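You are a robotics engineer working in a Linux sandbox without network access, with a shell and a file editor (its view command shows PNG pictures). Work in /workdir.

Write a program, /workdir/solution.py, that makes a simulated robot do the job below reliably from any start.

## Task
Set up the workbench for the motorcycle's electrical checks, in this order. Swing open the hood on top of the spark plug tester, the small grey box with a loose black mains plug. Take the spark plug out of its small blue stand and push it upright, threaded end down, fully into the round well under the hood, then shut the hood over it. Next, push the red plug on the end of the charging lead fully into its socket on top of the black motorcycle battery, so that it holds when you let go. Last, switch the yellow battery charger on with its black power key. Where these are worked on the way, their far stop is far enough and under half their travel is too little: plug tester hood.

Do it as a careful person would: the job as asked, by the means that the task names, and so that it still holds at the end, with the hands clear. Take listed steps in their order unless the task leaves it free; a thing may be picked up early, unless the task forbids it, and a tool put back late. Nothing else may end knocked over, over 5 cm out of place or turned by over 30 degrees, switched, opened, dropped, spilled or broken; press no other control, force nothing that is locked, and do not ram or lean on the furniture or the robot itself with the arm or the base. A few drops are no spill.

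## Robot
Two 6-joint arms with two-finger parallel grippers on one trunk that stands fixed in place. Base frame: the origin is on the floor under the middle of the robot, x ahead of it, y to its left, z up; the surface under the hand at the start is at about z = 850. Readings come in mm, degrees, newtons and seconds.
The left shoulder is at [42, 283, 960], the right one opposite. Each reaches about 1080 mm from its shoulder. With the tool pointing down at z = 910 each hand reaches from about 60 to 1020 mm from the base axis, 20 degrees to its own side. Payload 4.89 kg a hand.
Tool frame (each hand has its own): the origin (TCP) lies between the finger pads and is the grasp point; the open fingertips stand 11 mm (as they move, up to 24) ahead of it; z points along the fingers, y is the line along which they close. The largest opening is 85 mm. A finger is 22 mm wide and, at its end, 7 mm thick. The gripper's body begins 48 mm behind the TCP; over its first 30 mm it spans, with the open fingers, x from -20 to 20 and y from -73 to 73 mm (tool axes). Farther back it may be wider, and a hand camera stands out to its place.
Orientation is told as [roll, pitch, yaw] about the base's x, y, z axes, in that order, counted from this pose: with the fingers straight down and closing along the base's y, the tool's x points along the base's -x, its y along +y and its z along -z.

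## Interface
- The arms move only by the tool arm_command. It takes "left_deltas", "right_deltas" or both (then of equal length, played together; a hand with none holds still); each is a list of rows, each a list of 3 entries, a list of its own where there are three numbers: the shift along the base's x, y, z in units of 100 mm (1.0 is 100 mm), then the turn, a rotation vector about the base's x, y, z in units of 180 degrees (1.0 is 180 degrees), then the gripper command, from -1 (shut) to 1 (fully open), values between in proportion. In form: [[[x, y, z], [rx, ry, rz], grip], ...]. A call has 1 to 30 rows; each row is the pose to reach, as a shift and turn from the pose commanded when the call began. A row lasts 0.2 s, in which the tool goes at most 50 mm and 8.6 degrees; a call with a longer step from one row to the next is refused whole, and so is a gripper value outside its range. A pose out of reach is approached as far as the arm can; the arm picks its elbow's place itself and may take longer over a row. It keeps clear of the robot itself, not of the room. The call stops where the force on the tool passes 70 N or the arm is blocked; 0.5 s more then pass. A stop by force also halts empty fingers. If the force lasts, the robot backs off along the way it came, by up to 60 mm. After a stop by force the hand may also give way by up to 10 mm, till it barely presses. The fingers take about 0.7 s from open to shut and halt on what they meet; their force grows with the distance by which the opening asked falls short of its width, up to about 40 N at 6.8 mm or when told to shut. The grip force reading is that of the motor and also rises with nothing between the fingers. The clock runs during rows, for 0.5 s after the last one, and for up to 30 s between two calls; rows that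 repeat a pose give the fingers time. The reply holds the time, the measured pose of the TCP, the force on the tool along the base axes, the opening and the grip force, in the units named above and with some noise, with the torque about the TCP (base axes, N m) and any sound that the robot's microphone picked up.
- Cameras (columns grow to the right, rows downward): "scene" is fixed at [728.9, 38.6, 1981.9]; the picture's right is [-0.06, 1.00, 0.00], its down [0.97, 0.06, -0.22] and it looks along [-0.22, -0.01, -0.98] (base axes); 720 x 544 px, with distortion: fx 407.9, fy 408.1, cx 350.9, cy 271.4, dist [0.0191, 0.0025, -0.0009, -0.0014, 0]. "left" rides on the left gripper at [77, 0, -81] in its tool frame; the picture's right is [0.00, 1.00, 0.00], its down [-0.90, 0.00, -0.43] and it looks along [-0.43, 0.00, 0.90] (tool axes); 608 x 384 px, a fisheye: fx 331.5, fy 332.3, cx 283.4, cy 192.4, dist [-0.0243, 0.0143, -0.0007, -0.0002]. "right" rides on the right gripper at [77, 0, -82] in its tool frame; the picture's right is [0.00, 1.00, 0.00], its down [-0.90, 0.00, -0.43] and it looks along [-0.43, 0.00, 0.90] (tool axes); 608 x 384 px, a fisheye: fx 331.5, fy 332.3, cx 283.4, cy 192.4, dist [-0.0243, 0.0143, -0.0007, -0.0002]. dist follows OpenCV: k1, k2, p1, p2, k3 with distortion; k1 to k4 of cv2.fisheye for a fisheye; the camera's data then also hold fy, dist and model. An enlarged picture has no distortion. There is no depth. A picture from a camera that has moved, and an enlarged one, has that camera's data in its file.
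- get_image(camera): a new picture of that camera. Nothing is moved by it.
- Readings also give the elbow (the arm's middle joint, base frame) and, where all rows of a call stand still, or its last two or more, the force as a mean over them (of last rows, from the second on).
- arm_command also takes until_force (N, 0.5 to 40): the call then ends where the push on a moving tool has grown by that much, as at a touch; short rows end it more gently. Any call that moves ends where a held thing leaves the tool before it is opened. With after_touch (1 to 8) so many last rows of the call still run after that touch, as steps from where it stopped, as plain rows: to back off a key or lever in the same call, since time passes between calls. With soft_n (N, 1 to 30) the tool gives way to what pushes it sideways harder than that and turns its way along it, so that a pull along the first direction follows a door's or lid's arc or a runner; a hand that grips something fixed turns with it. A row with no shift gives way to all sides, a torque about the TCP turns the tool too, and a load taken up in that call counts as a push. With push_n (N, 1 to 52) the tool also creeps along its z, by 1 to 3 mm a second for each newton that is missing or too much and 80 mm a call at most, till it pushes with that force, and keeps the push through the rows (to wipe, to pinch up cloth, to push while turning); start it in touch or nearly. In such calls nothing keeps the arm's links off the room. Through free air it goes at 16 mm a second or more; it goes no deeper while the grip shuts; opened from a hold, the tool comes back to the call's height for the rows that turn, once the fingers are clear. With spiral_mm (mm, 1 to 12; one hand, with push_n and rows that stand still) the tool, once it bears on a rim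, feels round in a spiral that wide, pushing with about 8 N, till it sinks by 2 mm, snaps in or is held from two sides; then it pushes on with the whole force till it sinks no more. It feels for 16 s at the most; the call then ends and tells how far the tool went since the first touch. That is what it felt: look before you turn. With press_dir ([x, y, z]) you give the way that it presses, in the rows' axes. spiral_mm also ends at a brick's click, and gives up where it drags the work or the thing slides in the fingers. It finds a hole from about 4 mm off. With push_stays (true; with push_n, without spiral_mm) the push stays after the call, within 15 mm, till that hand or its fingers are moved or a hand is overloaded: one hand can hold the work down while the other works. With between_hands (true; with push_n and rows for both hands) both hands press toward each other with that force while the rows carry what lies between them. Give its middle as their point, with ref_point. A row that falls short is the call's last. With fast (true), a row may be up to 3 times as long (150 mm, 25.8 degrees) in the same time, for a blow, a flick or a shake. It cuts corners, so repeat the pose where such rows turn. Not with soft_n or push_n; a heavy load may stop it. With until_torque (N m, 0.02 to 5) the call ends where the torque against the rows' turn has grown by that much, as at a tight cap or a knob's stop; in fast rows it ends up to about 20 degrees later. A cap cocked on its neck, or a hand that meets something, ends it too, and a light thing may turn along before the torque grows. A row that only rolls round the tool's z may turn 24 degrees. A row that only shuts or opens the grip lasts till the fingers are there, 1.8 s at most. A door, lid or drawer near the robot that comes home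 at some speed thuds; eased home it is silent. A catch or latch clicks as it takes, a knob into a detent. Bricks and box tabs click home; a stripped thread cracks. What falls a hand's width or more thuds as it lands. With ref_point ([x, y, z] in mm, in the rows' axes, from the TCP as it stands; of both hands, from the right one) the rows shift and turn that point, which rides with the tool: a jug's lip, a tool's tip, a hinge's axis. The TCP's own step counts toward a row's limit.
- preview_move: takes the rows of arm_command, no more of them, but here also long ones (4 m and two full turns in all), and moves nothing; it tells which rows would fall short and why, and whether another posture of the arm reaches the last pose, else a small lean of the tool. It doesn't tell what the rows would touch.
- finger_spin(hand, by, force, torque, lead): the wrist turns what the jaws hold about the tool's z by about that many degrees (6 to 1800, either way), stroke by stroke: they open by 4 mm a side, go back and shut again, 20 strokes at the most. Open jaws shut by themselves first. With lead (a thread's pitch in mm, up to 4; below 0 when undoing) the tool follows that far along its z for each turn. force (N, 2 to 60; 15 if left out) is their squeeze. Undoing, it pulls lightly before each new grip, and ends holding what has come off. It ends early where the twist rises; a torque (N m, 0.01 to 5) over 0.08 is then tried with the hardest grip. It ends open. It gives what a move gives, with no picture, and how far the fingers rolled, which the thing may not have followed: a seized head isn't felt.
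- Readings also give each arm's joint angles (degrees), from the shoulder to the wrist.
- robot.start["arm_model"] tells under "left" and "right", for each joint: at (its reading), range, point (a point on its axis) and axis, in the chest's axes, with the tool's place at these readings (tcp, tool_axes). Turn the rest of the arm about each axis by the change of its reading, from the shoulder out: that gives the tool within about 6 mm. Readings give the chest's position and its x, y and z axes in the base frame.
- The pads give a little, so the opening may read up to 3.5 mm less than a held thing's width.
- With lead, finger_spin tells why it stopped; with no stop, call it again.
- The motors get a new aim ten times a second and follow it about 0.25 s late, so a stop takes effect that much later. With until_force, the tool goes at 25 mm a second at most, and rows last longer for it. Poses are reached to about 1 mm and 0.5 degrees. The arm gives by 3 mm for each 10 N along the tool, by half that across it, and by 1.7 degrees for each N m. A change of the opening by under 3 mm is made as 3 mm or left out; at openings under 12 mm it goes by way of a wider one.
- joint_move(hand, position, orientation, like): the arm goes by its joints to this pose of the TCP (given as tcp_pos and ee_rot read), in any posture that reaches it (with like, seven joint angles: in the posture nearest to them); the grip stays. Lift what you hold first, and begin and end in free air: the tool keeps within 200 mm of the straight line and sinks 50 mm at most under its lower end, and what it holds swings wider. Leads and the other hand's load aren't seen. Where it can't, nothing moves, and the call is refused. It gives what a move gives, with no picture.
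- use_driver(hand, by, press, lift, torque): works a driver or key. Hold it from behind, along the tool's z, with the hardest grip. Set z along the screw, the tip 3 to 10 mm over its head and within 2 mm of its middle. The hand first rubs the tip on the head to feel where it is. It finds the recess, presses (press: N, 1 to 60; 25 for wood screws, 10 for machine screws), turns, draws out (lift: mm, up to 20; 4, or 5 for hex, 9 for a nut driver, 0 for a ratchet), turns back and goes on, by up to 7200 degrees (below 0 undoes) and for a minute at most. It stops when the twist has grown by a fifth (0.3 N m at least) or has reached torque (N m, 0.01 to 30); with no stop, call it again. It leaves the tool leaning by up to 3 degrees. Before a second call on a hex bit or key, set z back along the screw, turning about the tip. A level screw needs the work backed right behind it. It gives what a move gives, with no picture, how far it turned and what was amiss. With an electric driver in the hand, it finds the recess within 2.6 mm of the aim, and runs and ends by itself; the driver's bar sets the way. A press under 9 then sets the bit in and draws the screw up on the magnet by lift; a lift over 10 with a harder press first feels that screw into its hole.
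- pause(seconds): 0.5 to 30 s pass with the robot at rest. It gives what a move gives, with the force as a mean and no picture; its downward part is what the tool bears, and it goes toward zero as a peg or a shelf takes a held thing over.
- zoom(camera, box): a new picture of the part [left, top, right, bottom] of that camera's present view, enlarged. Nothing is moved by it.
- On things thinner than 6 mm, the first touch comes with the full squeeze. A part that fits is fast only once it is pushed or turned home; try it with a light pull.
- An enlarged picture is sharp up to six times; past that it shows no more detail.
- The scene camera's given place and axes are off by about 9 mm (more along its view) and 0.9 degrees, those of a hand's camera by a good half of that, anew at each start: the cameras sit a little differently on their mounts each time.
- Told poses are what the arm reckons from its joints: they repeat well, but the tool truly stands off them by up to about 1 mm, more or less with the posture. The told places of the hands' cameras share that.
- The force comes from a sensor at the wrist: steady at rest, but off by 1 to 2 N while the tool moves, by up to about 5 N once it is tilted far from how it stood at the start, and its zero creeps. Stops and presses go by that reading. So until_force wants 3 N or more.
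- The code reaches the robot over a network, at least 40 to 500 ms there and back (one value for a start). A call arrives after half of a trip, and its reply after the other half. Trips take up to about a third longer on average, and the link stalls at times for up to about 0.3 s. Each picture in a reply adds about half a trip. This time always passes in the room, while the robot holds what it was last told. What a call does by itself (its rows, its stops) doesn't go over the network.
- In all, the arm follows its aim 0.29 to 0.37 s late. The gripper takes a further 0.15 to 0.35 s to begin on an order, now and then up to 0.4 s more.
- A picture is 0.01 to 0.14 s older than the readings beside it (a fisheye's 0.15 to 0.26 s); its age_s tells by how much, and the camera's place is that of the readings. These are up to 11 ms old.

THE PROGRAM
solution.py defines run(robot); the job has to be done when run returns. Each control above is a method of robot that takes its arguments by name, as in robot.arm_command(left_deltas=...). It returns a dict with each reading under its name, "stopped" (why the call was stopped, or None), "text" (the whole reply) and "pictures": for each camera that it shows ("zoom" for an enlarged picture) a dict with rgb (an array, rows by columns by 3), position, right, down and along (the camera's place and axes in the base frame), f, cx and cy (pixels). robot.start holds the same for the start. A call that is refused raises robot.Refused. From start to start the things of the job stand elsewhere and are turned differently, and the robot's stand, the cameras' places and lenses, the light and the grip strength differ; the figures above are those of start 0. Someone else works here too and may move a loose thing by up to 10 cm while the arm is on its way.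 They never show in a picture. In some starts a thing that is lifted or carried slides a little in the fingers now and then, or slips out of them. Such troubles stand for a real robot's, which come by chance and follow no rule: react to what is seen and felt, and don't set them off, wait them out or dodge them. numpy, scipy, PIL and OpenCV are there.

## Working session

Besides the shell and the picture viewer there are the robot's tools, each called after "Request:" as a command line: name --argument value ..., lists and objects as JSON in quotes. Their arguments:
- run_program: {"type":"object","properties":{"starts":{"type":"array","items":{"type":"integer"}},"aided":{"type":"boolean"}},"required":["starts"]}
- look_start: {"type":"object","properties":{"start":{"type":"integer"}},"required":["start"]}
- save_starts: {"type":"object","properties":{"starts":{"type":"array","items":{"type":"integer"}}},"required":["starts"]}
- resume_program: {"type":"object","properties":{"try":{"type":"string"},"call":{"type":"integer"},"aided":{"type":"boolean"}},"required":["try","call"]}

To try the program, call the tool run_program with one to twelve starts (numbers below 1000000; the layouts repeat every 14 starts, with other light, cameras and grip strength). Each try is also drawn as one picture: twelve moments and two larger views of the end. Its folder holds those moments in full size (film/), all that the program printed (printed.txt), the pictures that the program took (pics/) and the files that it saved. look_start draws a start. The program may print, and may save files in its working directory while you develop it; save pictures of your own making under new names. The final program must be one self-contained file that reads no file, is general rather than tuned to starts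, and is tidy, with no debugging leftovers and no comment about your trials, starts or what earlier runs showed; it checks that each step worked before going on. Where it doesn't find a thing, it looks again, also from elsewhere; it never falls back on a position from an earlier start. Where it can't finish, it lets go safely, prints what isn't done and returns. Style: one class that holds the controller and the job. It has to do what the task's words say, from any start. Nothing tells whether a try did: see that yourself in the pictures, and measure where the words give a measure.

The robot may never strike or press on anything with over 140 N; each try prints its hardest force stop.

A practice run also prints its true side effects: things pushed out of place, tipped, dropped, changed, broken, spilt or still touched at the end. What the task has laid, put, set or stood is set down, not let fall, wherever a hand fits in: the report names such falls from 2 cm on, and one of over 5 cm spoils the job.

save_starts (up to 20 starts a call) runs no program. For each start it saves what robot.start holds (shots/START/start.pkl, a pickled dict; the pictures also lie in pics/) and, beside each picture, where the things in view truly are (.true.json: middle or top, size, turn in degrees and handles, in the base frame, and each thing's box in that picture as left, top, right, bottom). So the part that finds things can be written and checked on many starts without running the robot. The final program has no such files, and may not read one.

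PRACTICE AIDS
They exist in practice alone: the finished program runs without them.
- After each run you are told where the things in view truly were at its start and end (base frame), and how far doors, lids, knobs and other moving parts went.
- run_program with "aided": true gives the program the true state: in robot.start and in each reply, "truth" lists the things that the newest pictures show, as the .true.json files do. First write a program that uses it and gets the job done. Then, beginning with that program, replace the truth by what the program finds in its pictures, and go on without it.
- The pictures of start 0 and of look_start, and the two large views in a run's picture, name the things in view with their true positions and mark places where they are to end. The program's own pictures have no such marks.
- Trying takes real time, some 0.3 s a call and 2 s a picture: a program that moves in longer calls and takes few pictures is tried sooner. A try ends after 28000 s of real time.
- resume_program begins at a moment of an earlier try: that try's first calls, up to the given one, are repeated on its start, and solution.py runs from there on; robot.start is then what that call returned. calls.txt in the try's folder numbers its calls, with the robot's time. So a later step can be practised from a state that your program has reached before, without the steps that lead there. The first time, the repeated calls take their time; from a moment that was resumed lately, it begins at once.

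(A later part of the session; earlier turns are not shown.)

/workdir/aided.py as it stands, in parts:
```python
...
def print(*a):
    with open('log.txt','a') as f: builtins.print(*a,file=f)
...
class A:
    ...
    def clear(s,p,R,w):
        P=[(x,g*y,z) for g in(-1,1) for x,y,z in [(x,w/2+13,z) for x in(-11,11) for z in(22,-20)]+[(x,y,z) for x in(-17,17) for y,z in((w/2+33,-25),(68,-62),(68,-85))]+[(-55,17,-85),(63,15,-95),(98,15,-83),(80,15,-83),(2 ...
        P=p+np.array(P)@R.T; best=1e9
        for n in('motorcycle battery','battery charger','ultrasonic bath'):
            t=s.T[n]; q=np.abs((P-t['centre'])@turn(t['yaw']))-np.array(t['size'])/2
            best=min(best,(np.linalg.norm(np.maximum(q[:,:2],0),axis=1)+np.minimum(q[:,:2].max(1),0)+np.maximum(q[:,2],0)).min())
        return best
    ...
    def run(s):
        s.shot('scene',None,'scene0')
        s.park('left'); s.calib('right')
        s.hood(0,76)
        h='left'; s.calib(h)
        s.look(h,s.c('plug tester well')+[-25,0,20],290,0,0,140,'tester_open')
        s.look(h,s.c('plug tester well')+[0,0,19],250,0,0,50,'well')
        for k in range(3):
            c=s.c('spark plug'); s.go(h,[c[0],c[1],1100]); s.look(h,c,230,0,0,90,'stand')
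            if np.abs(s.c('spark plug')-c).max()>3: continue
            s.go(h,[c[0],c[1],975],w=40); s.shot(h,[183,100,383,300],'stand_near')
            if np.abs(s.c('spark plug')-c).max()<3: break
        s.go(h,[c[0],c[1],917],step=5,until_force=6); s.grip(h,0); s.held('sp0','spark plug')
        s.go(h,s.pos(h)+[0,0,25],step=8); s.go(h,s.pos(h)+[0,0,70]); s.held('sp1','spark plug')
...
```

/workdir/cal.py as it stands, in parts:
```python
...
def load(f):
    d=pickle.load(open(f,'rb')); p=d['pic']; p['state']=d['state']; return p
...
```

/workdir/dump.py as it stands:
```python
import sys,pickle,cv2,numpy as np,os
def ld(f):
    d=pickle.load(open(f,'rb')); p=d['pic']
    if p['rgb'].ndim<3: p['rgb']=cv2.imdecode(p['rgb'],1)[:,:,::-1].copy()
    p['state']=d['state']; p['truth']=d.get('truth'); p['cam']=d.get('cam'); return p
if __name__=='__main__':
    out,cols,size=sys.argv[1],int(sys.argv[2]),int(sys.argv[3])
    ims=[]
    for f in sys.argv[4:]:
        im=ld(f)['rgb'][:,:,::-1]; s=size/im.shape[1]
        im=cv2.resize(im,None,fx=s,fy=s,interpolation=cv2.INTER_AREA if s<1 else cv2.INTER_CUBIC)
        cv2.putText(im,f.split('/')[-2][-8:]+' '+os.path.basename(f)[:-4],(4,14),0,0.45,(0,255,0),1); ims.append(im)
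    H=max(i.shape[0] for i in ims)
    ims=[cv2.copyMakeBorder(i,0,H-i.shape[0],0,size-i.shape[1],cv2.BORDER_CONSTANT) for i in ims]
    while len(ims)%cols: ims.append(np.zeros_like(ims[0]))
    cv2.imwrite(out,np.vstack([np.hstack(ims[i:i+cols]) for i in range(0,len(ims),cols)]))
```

View /workdir/tmp/a.png

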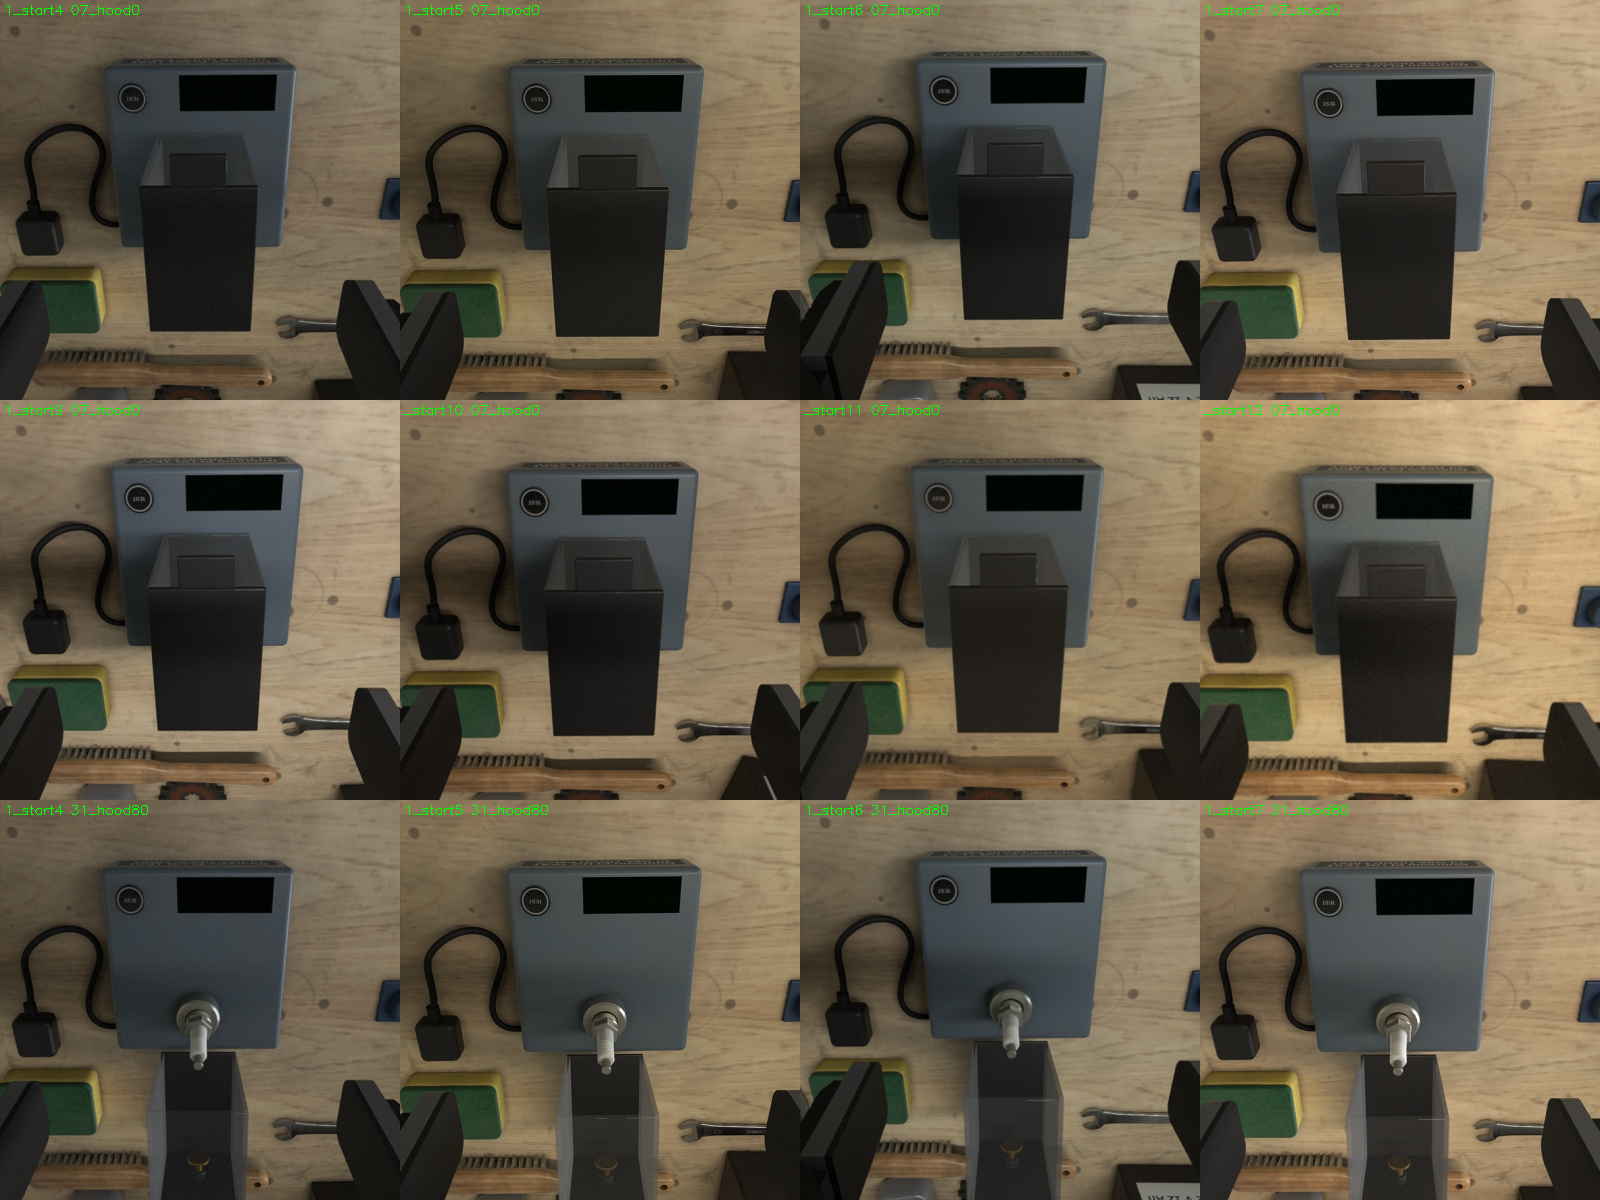

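View /workdir/tmp/b.png

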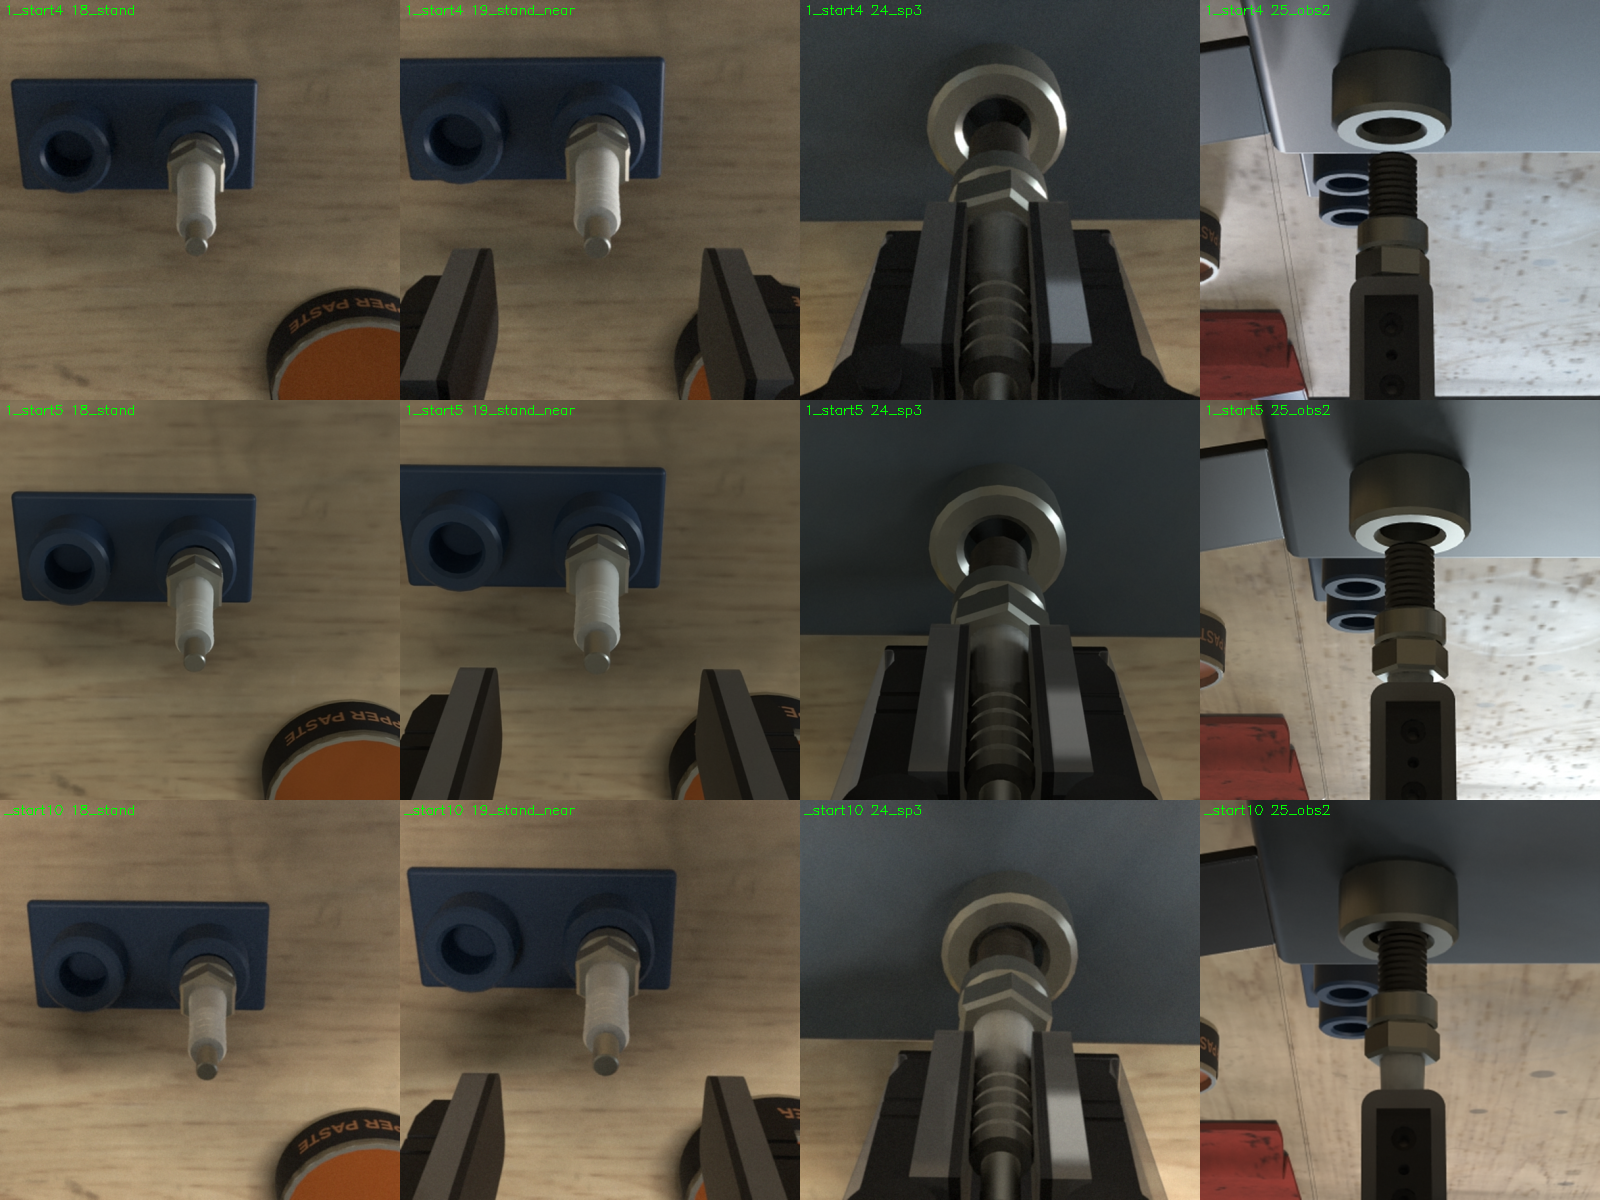

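```bash
cd /workdir; python dump.py tmp/a.png 4 400 runs/011_start{4,9,12}/*_{far,battery,red,rp4}.pkl runs/011_start{4,12}/*_{plugged,charger_on}.pkl
```

```text
(no output)
```

View /workdir/tmp/a.png

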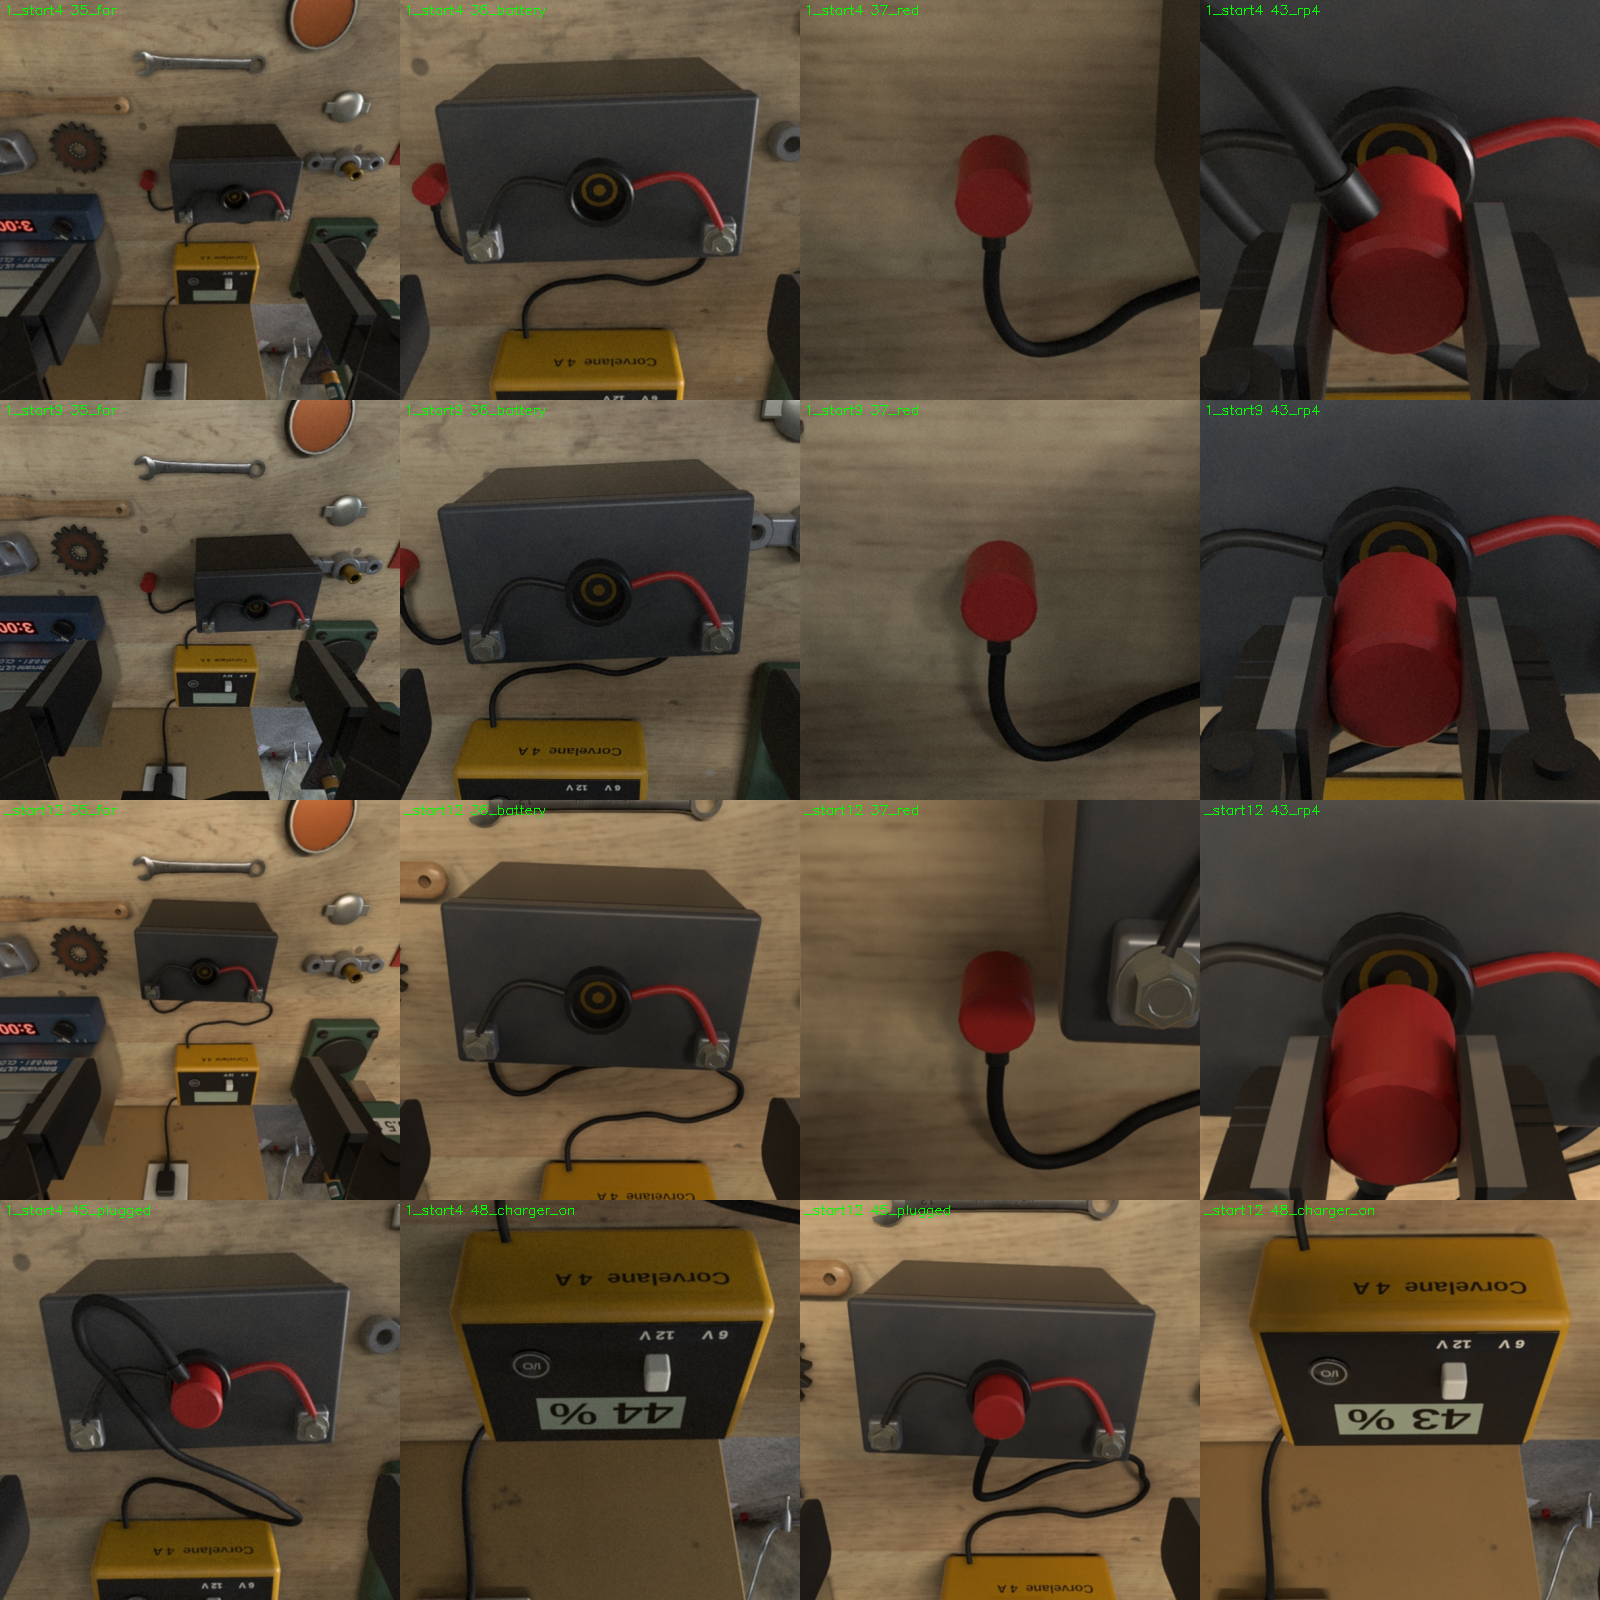

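```bash
cd /workdir; cat > vis.py <<'E'
import itertools
from types import SimpleNamespace
import cv2, numpy as np
from scipy.optimize import least_squares
from scipy.spatial.transform import Rotation

DOWN = np.diag([-1.0, 1.0, -1.0])
def turn(yaw=0.0, pitch=0.0):
    return Rotation.from_euler('ZY', [yaw, pitch], degrees=True).as_matrix()
def rotvec(v):
    return Rotation.from_rotvec(v, degrees=True).as_matrix()

def make_view(pic, mount=np.zeros(6)):
    u, _, vt = np.linalg.svd(np.array([pic['right'], pic['down'], pic['along']], float).T)
    axes = u @ vt
    return SimpleNamespace(rgb=np.asarray(pic['rgb']), at=np.array(pic['position'], float) + axes @ mount[:3],
                           axes=axes @ rotvec(mount[3:]), f=pic['f'], centre=np.array([pic['cx'], pic['cy']]))

def fit_mount(views):
    sift = cv2.SIFT_create(2500, contrastThreshold=0.015, enable_precise_upscale=True)
    marks = []
    for v in views:
        keys, codes = sift.detectAndCompute(cv2.cvtColor(v.rgb, cv2.COLOR_RGB2GRAY), None)
        marks.append((np.array([[*((k.pt - v.centre) / v.f), 1] for k in keys]), codes))
    pairs = []
    for i, j in itertools.combinations(range(len(views)), 2):
        for a, b in cv2.BFMatcher().knnMatch(marks[i][1], marks[j][1], k=2):
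            if a.distance < 0.75 * b.distance:
                pairs.append((i, j, marks[i][0][a.queryIdx], marks[j][0][a.trainIdx]))
    first, second, ray1, ray2 = map(np.array, zip(*pairs))
    told_axes, told_at = np.array([v.axes for v in views]), np.array([v.at for v in views])
    def misses(x):
        axes, at = told_axes @ rotvec(x[3:6]), told_at + told_axes @ x[:3]
        ray = np.einsum('nij,nj->ni', axes[first], ray1)
        spot = at[first] + ray * ((x[6] - at[first, 2]) / ray[:, 2])[:, None]
        seen = np.einsum('nji,nj->ni', axes[second], spot - at[second])
        return (seen[:, :2] / seen[:, 2:] - ray2[:, :2]) * views[0].f
    x = np.r_[np.zeros(6), 850.0]
    near = np.linalg.norm(misses(x), axis=1) < 40
    for scale in (6, 2, 0.7):
        x = least_squares(lambda x: misses(x)[near].ravel(), x, loss='cauchy', f_scale=scale).x
    e=np.linalg.norm(misses(x), axis=1)
    return x, int((e < 1.5).sum()), np.median(e[e<3]), len(e)
E
cat > calall.py <<'E'
import glob,pickle,time
from dump import ld
from vis import *
np.set_printoptions(precision=2,suppress=True,linewidth=200)
out={}
for r in sorted(glob.glob('runs/01[01]_*')+glob.glob('runs/008_*')):
    for h in('left','right'):
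        t=time.time(); V=[make_view(ld(f)) for f in sorted(glob.glob(f'{r}/*_cal_{h}?.pkl'))]
        x,n,e,N=fit_mount(V); out[r,h]=x; print(r,h,x,n,N,round(e,2),round(time.time()-t,1))
pickle.dump(out,open('mounts.pkl','wb'))
E
python calall.py
```

```text
runs/008_start2 left [  0.57  -2.65   4.17  -0.34   0.26  -0.27 850.43] 1238 1989 0.61 0.7
runs/008_start2 right [ -0.1   -2.92   2.3    0.45   0.14   0.84 848.74] 865 1894 0.59 0.7
runs/008_start8 left [ -3.01  -2.3   10.91  -0.13   0.23   0.48 849.2 ] 838 1649 0.6 0.9
runs/008_start8 right [ -5.29  -3.18   7.47  -0.55  -0.03   0.43 848.99] 579 1242 0.64 0.5
runs/010_start1 left [  2.39   1.64  -4.95   0.47  -0.16  -0.17 850.41] 888 1711 0.64 0.7
runs/010_start1 right [  4.89   1.2   19.52   0.53  -0.35   0.24 849.92] 549 1452 0.53 0.6
runs/010_start2 left [  0.43  -2.95   4.98  -0.36   0.26  -0.27 850.24] 1223 1910 0.55 0.6
runs/010_start2 right [ -0.07  -1.08   2.57   0.62   0.13   0.81 849.93] 828 1828 0.56 0.7
runs/010_start3 left [  1.88   2.83  -0.29   0.17   0.06   0.12 850.57] 549 1422 0.89 0.8
runs/010_start3 right [  3.98   5.76  -2.38   0.69   0.15   0.25 848.9 ] 788 1658 0.54 0.6
runs/011_start10 left [  0.59  -1.19   3.35   0.05  -0.48  -0.77 850.04] 517 1416 0.83 1.0
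runs/011_start10 right [ -1.21  -1.11  -1.25   0.25   0.16   0.48 849.53] 906 1906 0.4 0.6
runs/011_start11 left [ -1.01  -5.58  -1.89  -0.29   0.16  -0.39 850.67] 922 1817 0.82 0.7
runs/011_start11 right [ -5.51  -0.81  -4.37   0.09   0.42  -0.29 850.56] 494 1556 0.8 0.6
runs/011_start12 left [  1.79  -3.16   2.23  -0.55  -0.37   0.33 849.83] 855 1627 0.58 0.7
runs/011_start12 right [ -0.21  -5.15  -0.93   0.26   0.74   0.29 850.04] 192 1187 0.92 0.9
runs/011_start13 left [ -1.16   1.63  -0.17  -0.14   0.65  -0.38 849.93] 443 1189 0.72 0.7
runs/011_start13 right [  1.06   0.92 -11.68   0.85   0.24  -0.08 850.29] 187 1207 0.78 0.9
runs/011_start4 left [ -0.14   5.08   6.92  -0.1    0.13   0.1  851.47] 246 949 1.07 0.9
runs/011_start4 right [  2.71   1.28  -1.9    0.26   0.03  -0.1  849.61] 267 1186 0.91 0.6
runs/011_start5 left [ -1.34  -0.12   3.88  -0.34   0.63  -0.48 850.81] 1007 1731 0.46 0.5
runs/011_start5 right [ -4.12  -1.93   3.71   0.15   0.2    0.39 849.36] 680 1336 0.53 0.5
runs/011_start6 left [  0.76  -0.34   0.67  -0.33   0.2    0.18 849.68] 718 1586 0.59 0.7
runs/011_start6 right [ -7.03   1.49  -6.04  -0.63  -0.07   0.45 849.94] 679 1814 0.68 0.7
runs/011_start7 left [  2.02   4.74  12.52  -0.2    0.17  -0.04 850.55] 1198 2157 0.99 0.7
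runs/011_start7 right [  2.23  -5.43  -0.29  -0.02   0.04   0.32 849.59] 1259 2104 0.43 0.7
runs/011_start9 left [  0.75   5.88   3.15   0.44   0.14  -0.2  850.14] 323 1082 0.8 1.0
runs/011_start9 right [  1.38  -4.11  -3.65  -0.53  -0.96   0.2  849.27] 749 1841 0.5 0.7
```

```bash
cd /workdir; cat >> vis.py <<'E'

BENCH=850.0
def box(x0, x1, y0, y1, z0, z1):
    return np.array(list(itertools.product((x0, x1), (y0, y1), (z0, z1))), float)
def drum(width, z0, z1, x=0.0, y=0.0):
    a = np.radians(np.arange(0, 360, 12))
    return np.array([[x + width / 2 * np.cos(t), y + width / 2 * np.sin(t), z] for z in {z0, z1} for t in a])
def placed(parts, axes, origin):
    return [(points @ axes.T + origin, colour) for points, colour in parts]
def project(view, points):
    c = (points - view.at) @ view.axes
    return view.centre + view.f * c[..., :2] / np.maximum(c[..., 2:], 1)
MIX=np.array([[1/3,1/3,1/3],[1,-1,0],[0,-1,1]]).T*[1,2,2]
def tones(rgb):
    return (np.log(np.asarray(rgb, np.float32) + 12) @ MIX).astype(np.float32)
def sample(image, px):
    px = px.astype(np.float32); shape=px.shape[:-1]
    px = px.reshape(shape[0],-1,2)
    return cv2.remap(image, px[..., 0], px[..., 1], cv2.INTER_LINEAR, borderMode=cv2.BORDER_REPLICATE).reshape(shape+image.shape[2:])
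def paint(outlines, size):
    labels = np.full(size, -1, np.int16)
    for k, px in enumerate(outlines):
        cv2.fillConvexPoly(labels, cv2.convexHull(np.round(px * 16).astype(np.int32)), k, shift=4)
    return labels
E
cat > look.py <<'E'
import glob,pickle,sys
from dump import ld
from vis import *
np.set_printoptions(precision=2,suppress=True,linewidth=200)
M=pickle.load(open('mounts.pkl','rb'))
RUNS=sorted(glob.glob('runs/01[01]_*'))
def get(r,name):
    fs=glob.glob(f'{r}/[0-9]*_{name}.pkl')
    if not fs: return None
    p=ld(sorted(fs)[-1]); v=make_view(p,M[r,p['cam']][:6] if p['cam']!='scene' else np.zeros(6)); v.T=p['truth']; v.state=p['state']; v.cam=p['cam']; v.tones=cv2.GaussianBlur(tones(v.rgb),(0,0),1); return v
def ortho(v,c,half,res,yaw=0):
    a=np.arange(-half,half,res)+res/2; X,Y=np.meshgrid(a,a,indexing='ij')
    P=np.stack([X,Y,0*X],-1)@turn(yaw).T+c
    return sample(v.rgb,project(v,P)).astype(np.float32)
def grid(im,half,step):
    im=np.clip(255*(im/255)**.6,0,255).astype(np.uint8)[:,:,::-1].copy(); k=im.shape[0]/2/half
    for a in range(-int(half//step)*step,int(half),step):
        p=int((a+half)*k); cv2.line(im,(p,0),(p,8),(0,255,0)); cv2.putText(im,str(a),(p-10,20),0,.35,(0,255,0)); cv2.line(im,(0,p),(8,p),(0,255,0)); cv2.putText(im,str(a),(10,p+4),0,.35,(0,255,0))
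    return im
if __name__=='__main__':
    out=[]
    def avg(name,f,half,res,step):
        L=[ortho(v,*f(v)[:1],half,res,*f(v)[1:]) for r in RUNS if (v:=get(r,name))]
        out.append(grid(np.mean(L,0),half,step))
    well=lambda v,z:np.r_[v.T['plug tester well']['top'][:2],850+z]
    avg('tester_open',lambda v:(well(v,61)+[-36,0,0],),100,1/3,20)
    avg('well',lambda v:(well(v,79),),25,1/12,5)
    avg('stand',lambda v:(np.r_[v.T['spark plug stand']['centre'][:2],854],),60,1/5,10)
    avg('battery',lambda v:(np.r_[v.T['motorcycle battery']['centre'][:2],850+127],v.T['motorcycle battery']['yaw']-90),100,1/3,20)
    avg('battery',lambda v:(np.r_[v.T['motorcycle battery']['centre'][:2],850+129],),25,1/12,5)
    avg('charger',lambda v:(np.r_[v.T['battery charger']['centre'][:2],850+74],),100,1/3,20)
    cv2.imwrite('tmp/a.png',np.vstack([np.hstack(out[:3]),np.hstack(out[3:])]))
E
python look.py
```

```text
(no output)
```

View /workdir/tmp/a.png

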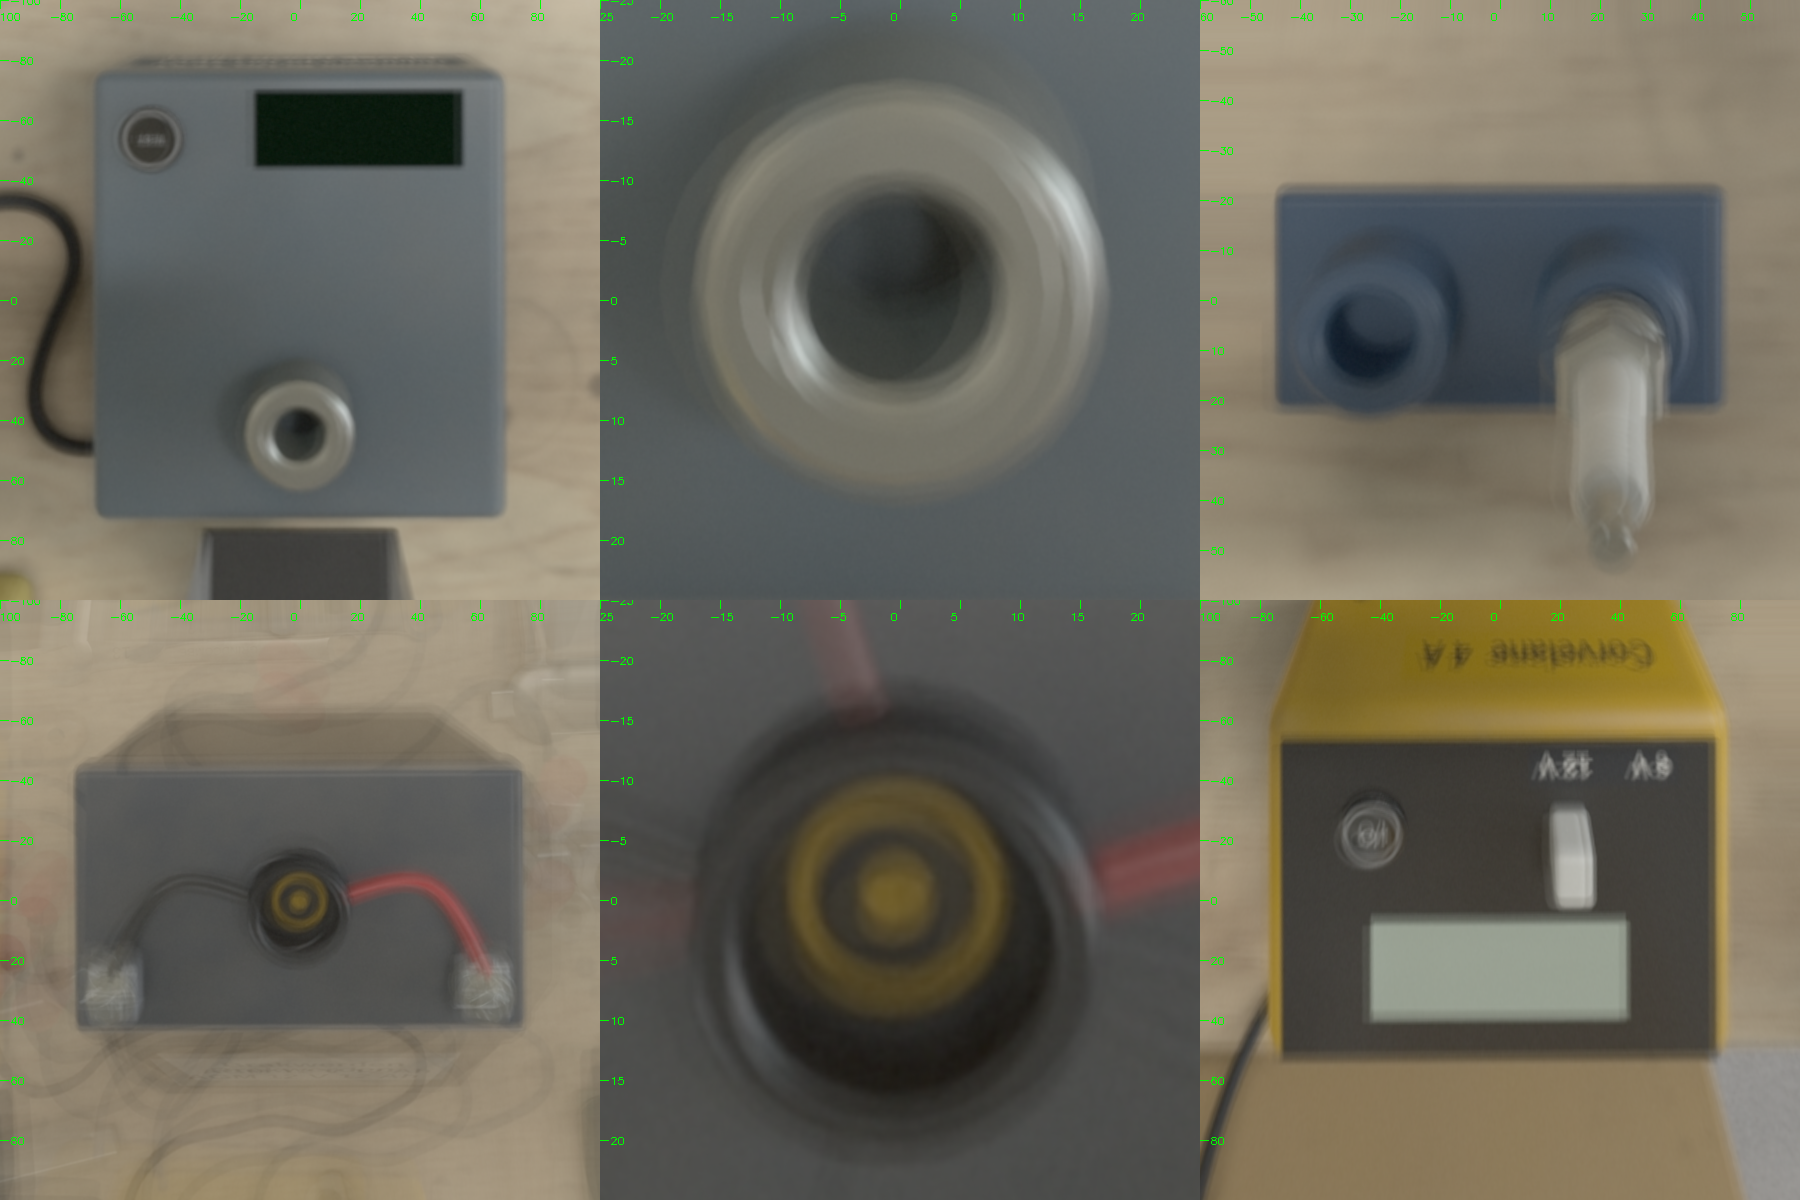

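```bash
cd /workdir; cat >> vis.py <<'E'

WOOD=(125,100,68); GREY=(55,62,66); BLACK=(12,12,12); DARK=(27,26,25); STEEL=(92,88,74); BLUE=(22,34,50); WHITE=(135,132,120)
RED=(110,22,24); YELLOW=(125,80,10); GOLD=(70,48,14); LCD=(115,122,100); SLATE=(45,45,47)

def edges(view, parts, spacing=5):
    """Points along the visible outline of each part."""
    outlines = [project(view, points) for points, _ in parts]
    labels = paint(outlines, view.rgb.shape[:2])
    colours = tones([colour or (0,0,0) for _, colour in parts] + [WOOD])
    offset = np.cumsum([0] + [len(px) for px in outlines])
    found = []
    for k, px in enumerate(outlines):
        if parts[k][1] is None: continue
        hull = cv2.convexHull(px.astype(np.float32), returnPoints=False)[:, 0]
        a, b = hull, np.roll(hull, -1)
        length = np.linalg.norm(px[b] - px[a], axis=1)
        run = np.r_[0, np.cumsum(length)]
        along = np.arange(0, run[-1], max(spacing, run[-1] / 400))
        side = np.searchsorted(run, along, 'right') - 1
        share = (along - run[side]) / length[side]
        tangent = (px[b] - px[a])[side] / length[side, None]
        normal = tangent[:, ::-1] * [1, -1]
        at = px[a[side]] + tangent * (share * length[side])[:, None]
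        def label(shift):
            q = np.clip(np.round(at + normal * shift).astype(int), 0, np.array(labels.shape[::-1]) - 1)
            return labels[q[:, 1], q[:, 0]]
        step = colours[k] - colours[label(1.8)]
        hidden = np.array([c is None for _, c in parts] + [False])
        ok = (label(-1.3) == k) & (np.linalg.norm(step, axis=1) > 0.15) & ~hidden[label(1.8)] & ((at > 3) & (at < np.array(labels.shape[::-1]) - 4)).all(1)
        found.append(np.c_[offset[k] + a[side], offset[k] + b[side], share, normal, step, np.full(len(at), k)][ok])
    e = np.vstack(found)
    return SimpleNamespace(a=e[:, 0].astype(int), b=e[:, 1].astype(int), share=e[:, 2:3], normal=e[:, 3:5], step=e[:, 5:8], part=e[:, 8].astype(int))

def align(views, model, guess, reaches=(8, 5, 3, 1.5, 1), hold=None, detail=False):
    x = np.array(guess, float)
    hold = np.full(len(x), 1e3) if hold is None else np.array(hold, float)
    for reach in reaches:
        parts = model(*x)
        corners = [np.vstack([p for p, _ in m]) for m in [parts] + [model(*(x + d)) for d in np.eye(len(x)) * 0.1]]
        rows = []
        for v in views:
            e = edges(v, parts)
            if not len(e.a): continue
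            px = [project(v, c) for c in corners]
            px = [p[e.a] * (1 - e.share) + p[e.b] * e.share for p in px]
            scale = v.f / np.linalg.norm(corners[0][e.a] - v.at, axis=1).mean()
            span = np.ceil(max(reach * scale, 2.5))
            s = np.arange(-span - 1, span + 1.1, 0.5)
            line = px[0][:, None] + e.normal[:, None] * s[:, None]
            side = e.normal[:, None, ::-1] * [2, -2]
            profile = sum(sample(v.tones, line + k * side) for k in (-1, 0, 1)) / 3
            size = np.linalg.norm(e.step, axis=1, keepdims=True)
            drop = np.einsum('nsc,nc->ns', profile[:, :-4] - profile[:, 4:], e.step / size)
            s = s[2:-2]
            best = np.argmax(drop * np.exp(-0.7 * (s / span) ** 2), axis=1)
            n = np.arange(len(best))
            near = np.maximum(drop - 0.6 * drop[n, best][:, None], 0) * (np.abs(s - s[best][:, None]) < 2.1) + 1e-9 * (s == s[best][:, None])
            shift = (near * s).sum(1) / near.sum(1)
            trust = np.clip(drop[n, best] / (0.05 + 0.1 * size[:, 0]), 0, 1) ** 2
            slope = np.stack([((p - px[0]) * e.normal).sum(1) / 0.1 for p in px[1:]], 1)
            rows.append(np.c_[slope / span, shift / span, trust, np.full(len(n), span / max(1.5, 0.6 * scale)), e.part, np.full(len(n), span/scale)])
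        if not rows: return x, 0.0
        rows = np.vstack(rows); k = len(x)
        slope, shift, trust, fine = rows[:, :k], rows[:, k], rows[:, k + 1], rows[:, k + 2]
        move = np.zeros(k)
        for width in (1, 0.5, 0.3, 0.2, 0.2):
            w = trust / (1 + ((shift - slope @ move) / width) ** 2)
            stiff = 1 / hold ** 2 * 4 / reach**2
            move = np.linalg.solve(slope.T @ (slope * w[:, None]) + np.diag(stiff + 0.02 / reach ** 2), slope.T @ (w * shift) + stiff * (guess - x))
        x += move
    good = trust * (np.abs(shift - slope @ move) * fine < 1)
    if detail: return x, good.mean(), {int(p): (int((rows[:,k+3]==p).sum()), round(good[rows[:,k+3]==p].mean(),2), round(float(np.median(((shift - slope @ move)*rows[:,k+4])[rows[:,k+3]==p])),2)) for p in np.unique(rows[:,k+3])}
    return x, good.mean()

def draw(v, parts):
    im=np.clip(255*(v.rgb/255)**.6,0,255).astype(np.uint8)[:,:,::-1].copy()
    e=edges(v,parts); px=project(v,np.vstack([p for p,_ in parts])); px=px[e.a]*(1-e.share)+px[e.b]*e.share
    for p in px: cv2.circle(im,(int(p[0]*16),int(p[1]*16)),14,(0,255,0),-1,cv2.LINE_AA,4)
    return im
E
cat > t1.py <<'E'
from look import *
def tester(x,y,yaw,x0=-112,x1=38,w=69,H=61,d0=-105.5,d1=-80,e0=-15,e1=55,ring=33,rz=78,hole=17):
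    P=[(box(x0,x1,-w,w,0,H),GREY),(box(d0,d1,e0,e1,H,H),(2,4,2)),(drum(ring,rz-1,rz),STEEL),(drum(hole,rz-1.5,rz-1.5),DARK)]
    return placed(P,turn(yaw),[x,y,850])
if __name__=='__main__':
  for r in RUNS:
    o=[]
    for n in('hood80','tester_open','well'):
        v=get(r,n); w=v.T['plug tester well']['top']
        x,q,d=align([v],tester,[w[0]+2,w[1]-2,1],detail=True); o.append(f'{x-[400,w[1],0]} {q:.2f}')
        if r==RUNS[0]: print(d)
    print(r[-7:],w[0],*o)
E
python t1.py
```

```text
{0: (238, np.float64(0.28), -0.97), 1: (87, np.float64(0.92), -0.18), 2: (42, np.float64(0.81), 0.42), 3: (21, np.float64(0.3), 0.25)}
{0: (232, np.float64(0.67), -0.45), 1: (85, np.float64(1.0), -0.01), 2: (40, np.float64(0.57), 0.66), 3: (21, np.float64(0.52), -0.17)}
{0: (53, np.float64(0.62), -0.45), 2: (154, np.float64(0.69), 0.5), 3: (79, np.float64(0.65), 0.16)}
_start1 400.0 [0.95 0.66 0.11] 0.48 [-0.75  0.93  0.16] 0.72 [-0.26  0.61  0.81] 0.66
_start2 400.0 [ 0.76  0.87 -0.07] 0.44 [-0.09  0.7   0.39] 0.62 [-0.08  0.55  1.92] 0.88
_start3 400.0 [ 1.75 -0.31  0.15] 0.54 [0.46 0.32 0.46] 0.55 [1.03 0.36 1.74] 0.86
start10 400.0 [ 0.5  -1.55 -0.08] 0.48 [0.77 0.17 0.18] 0.47 [ 0.67  0.81 -1.55] 0.87
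start11 400.0 [-1.32  1.69  0.34] 0.71 [-0.69 -0.69 -0.31] 0.48 [-0.97 -0.41 -1.17] 0.85
start12 400.0 [1.06 0.25 0.01] 0.68 [-1.29  0.15  0.01] 0.71 [-1.14  0.12  0.76] 0.63
start13 400.0 [-0.64  0.18  0.02] 0.68 [-0.9  -0.01  0.4 ] 0.75 [-1.32 -0.09 -0.09] 0.85Traceback (most recent call last):
  File "/workdir/t1.py", line 10, in <module>
    x,q,d=align([v],tester,[w[0]+2,w[1]-2,1],detail=True); o.append(f'{x-[400,w[1],0]} {q:.2f}')
          ~~~~~^^^^^^^^^^^^^^^^^^^^^^^^^^^^^^^^^^^^^^^^^^
  File "/workdir/vis.py", line 109, in align
    e = edges(v, parts)
  File "/workdir/vis.py", line 87, in edges
    share = (along - run[side]) / length[side]
                                  ~~~~~~^^^^^^
IndexError: index 4 is out of bounds for axis 0 with size 4
```

```bash
cd /workdir; sed -i 's/np.arange(0, run\[-1\], max/np.arange(0, run[-1] - 0.01, max/; s/round(good\[rows\[:,k+3\]==p\].mean(),2)/round(float(good[rows[:,k+3]==p].mean()),2)/' vis.py; python t1.py | tail -5; python dump.py tmp/a.png 3 500 runs/011_start4/*_cal_left?.pkl
```

```text
_start4 400.0 [0.39 0.16 0.07] 0.59 [ 0.85 -0.67  0.05] 0.53 [ 1.2  -0.73  2.13] 0.88
_start5 400.0 [-0.95 -0.73 -0.07] 0.48 [ 0.78 -0.97  0.15] 0.78 [ 0.67 -0.67  0.45] 0.84
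_start6 400.0 [-3.03  0.59 -0.24] 0.48 [-0.87 -0.33  0.32] 0.54 [-0.75 -0.17  0.83] 0.85
_start7 401.0 [-1.19  0.36  0.2 ] 0.73 [ 0.53 -3.09  0.3 ] 0.54 [ 0.54 -3.22  2.3 ] 0.90
_start9 400.0 [-0.75  0.17 -0.11] 0.72 [-0.23 -1.02  0.23] 0.49 [-0.68 -0.59  1.6 ] 0.88
```

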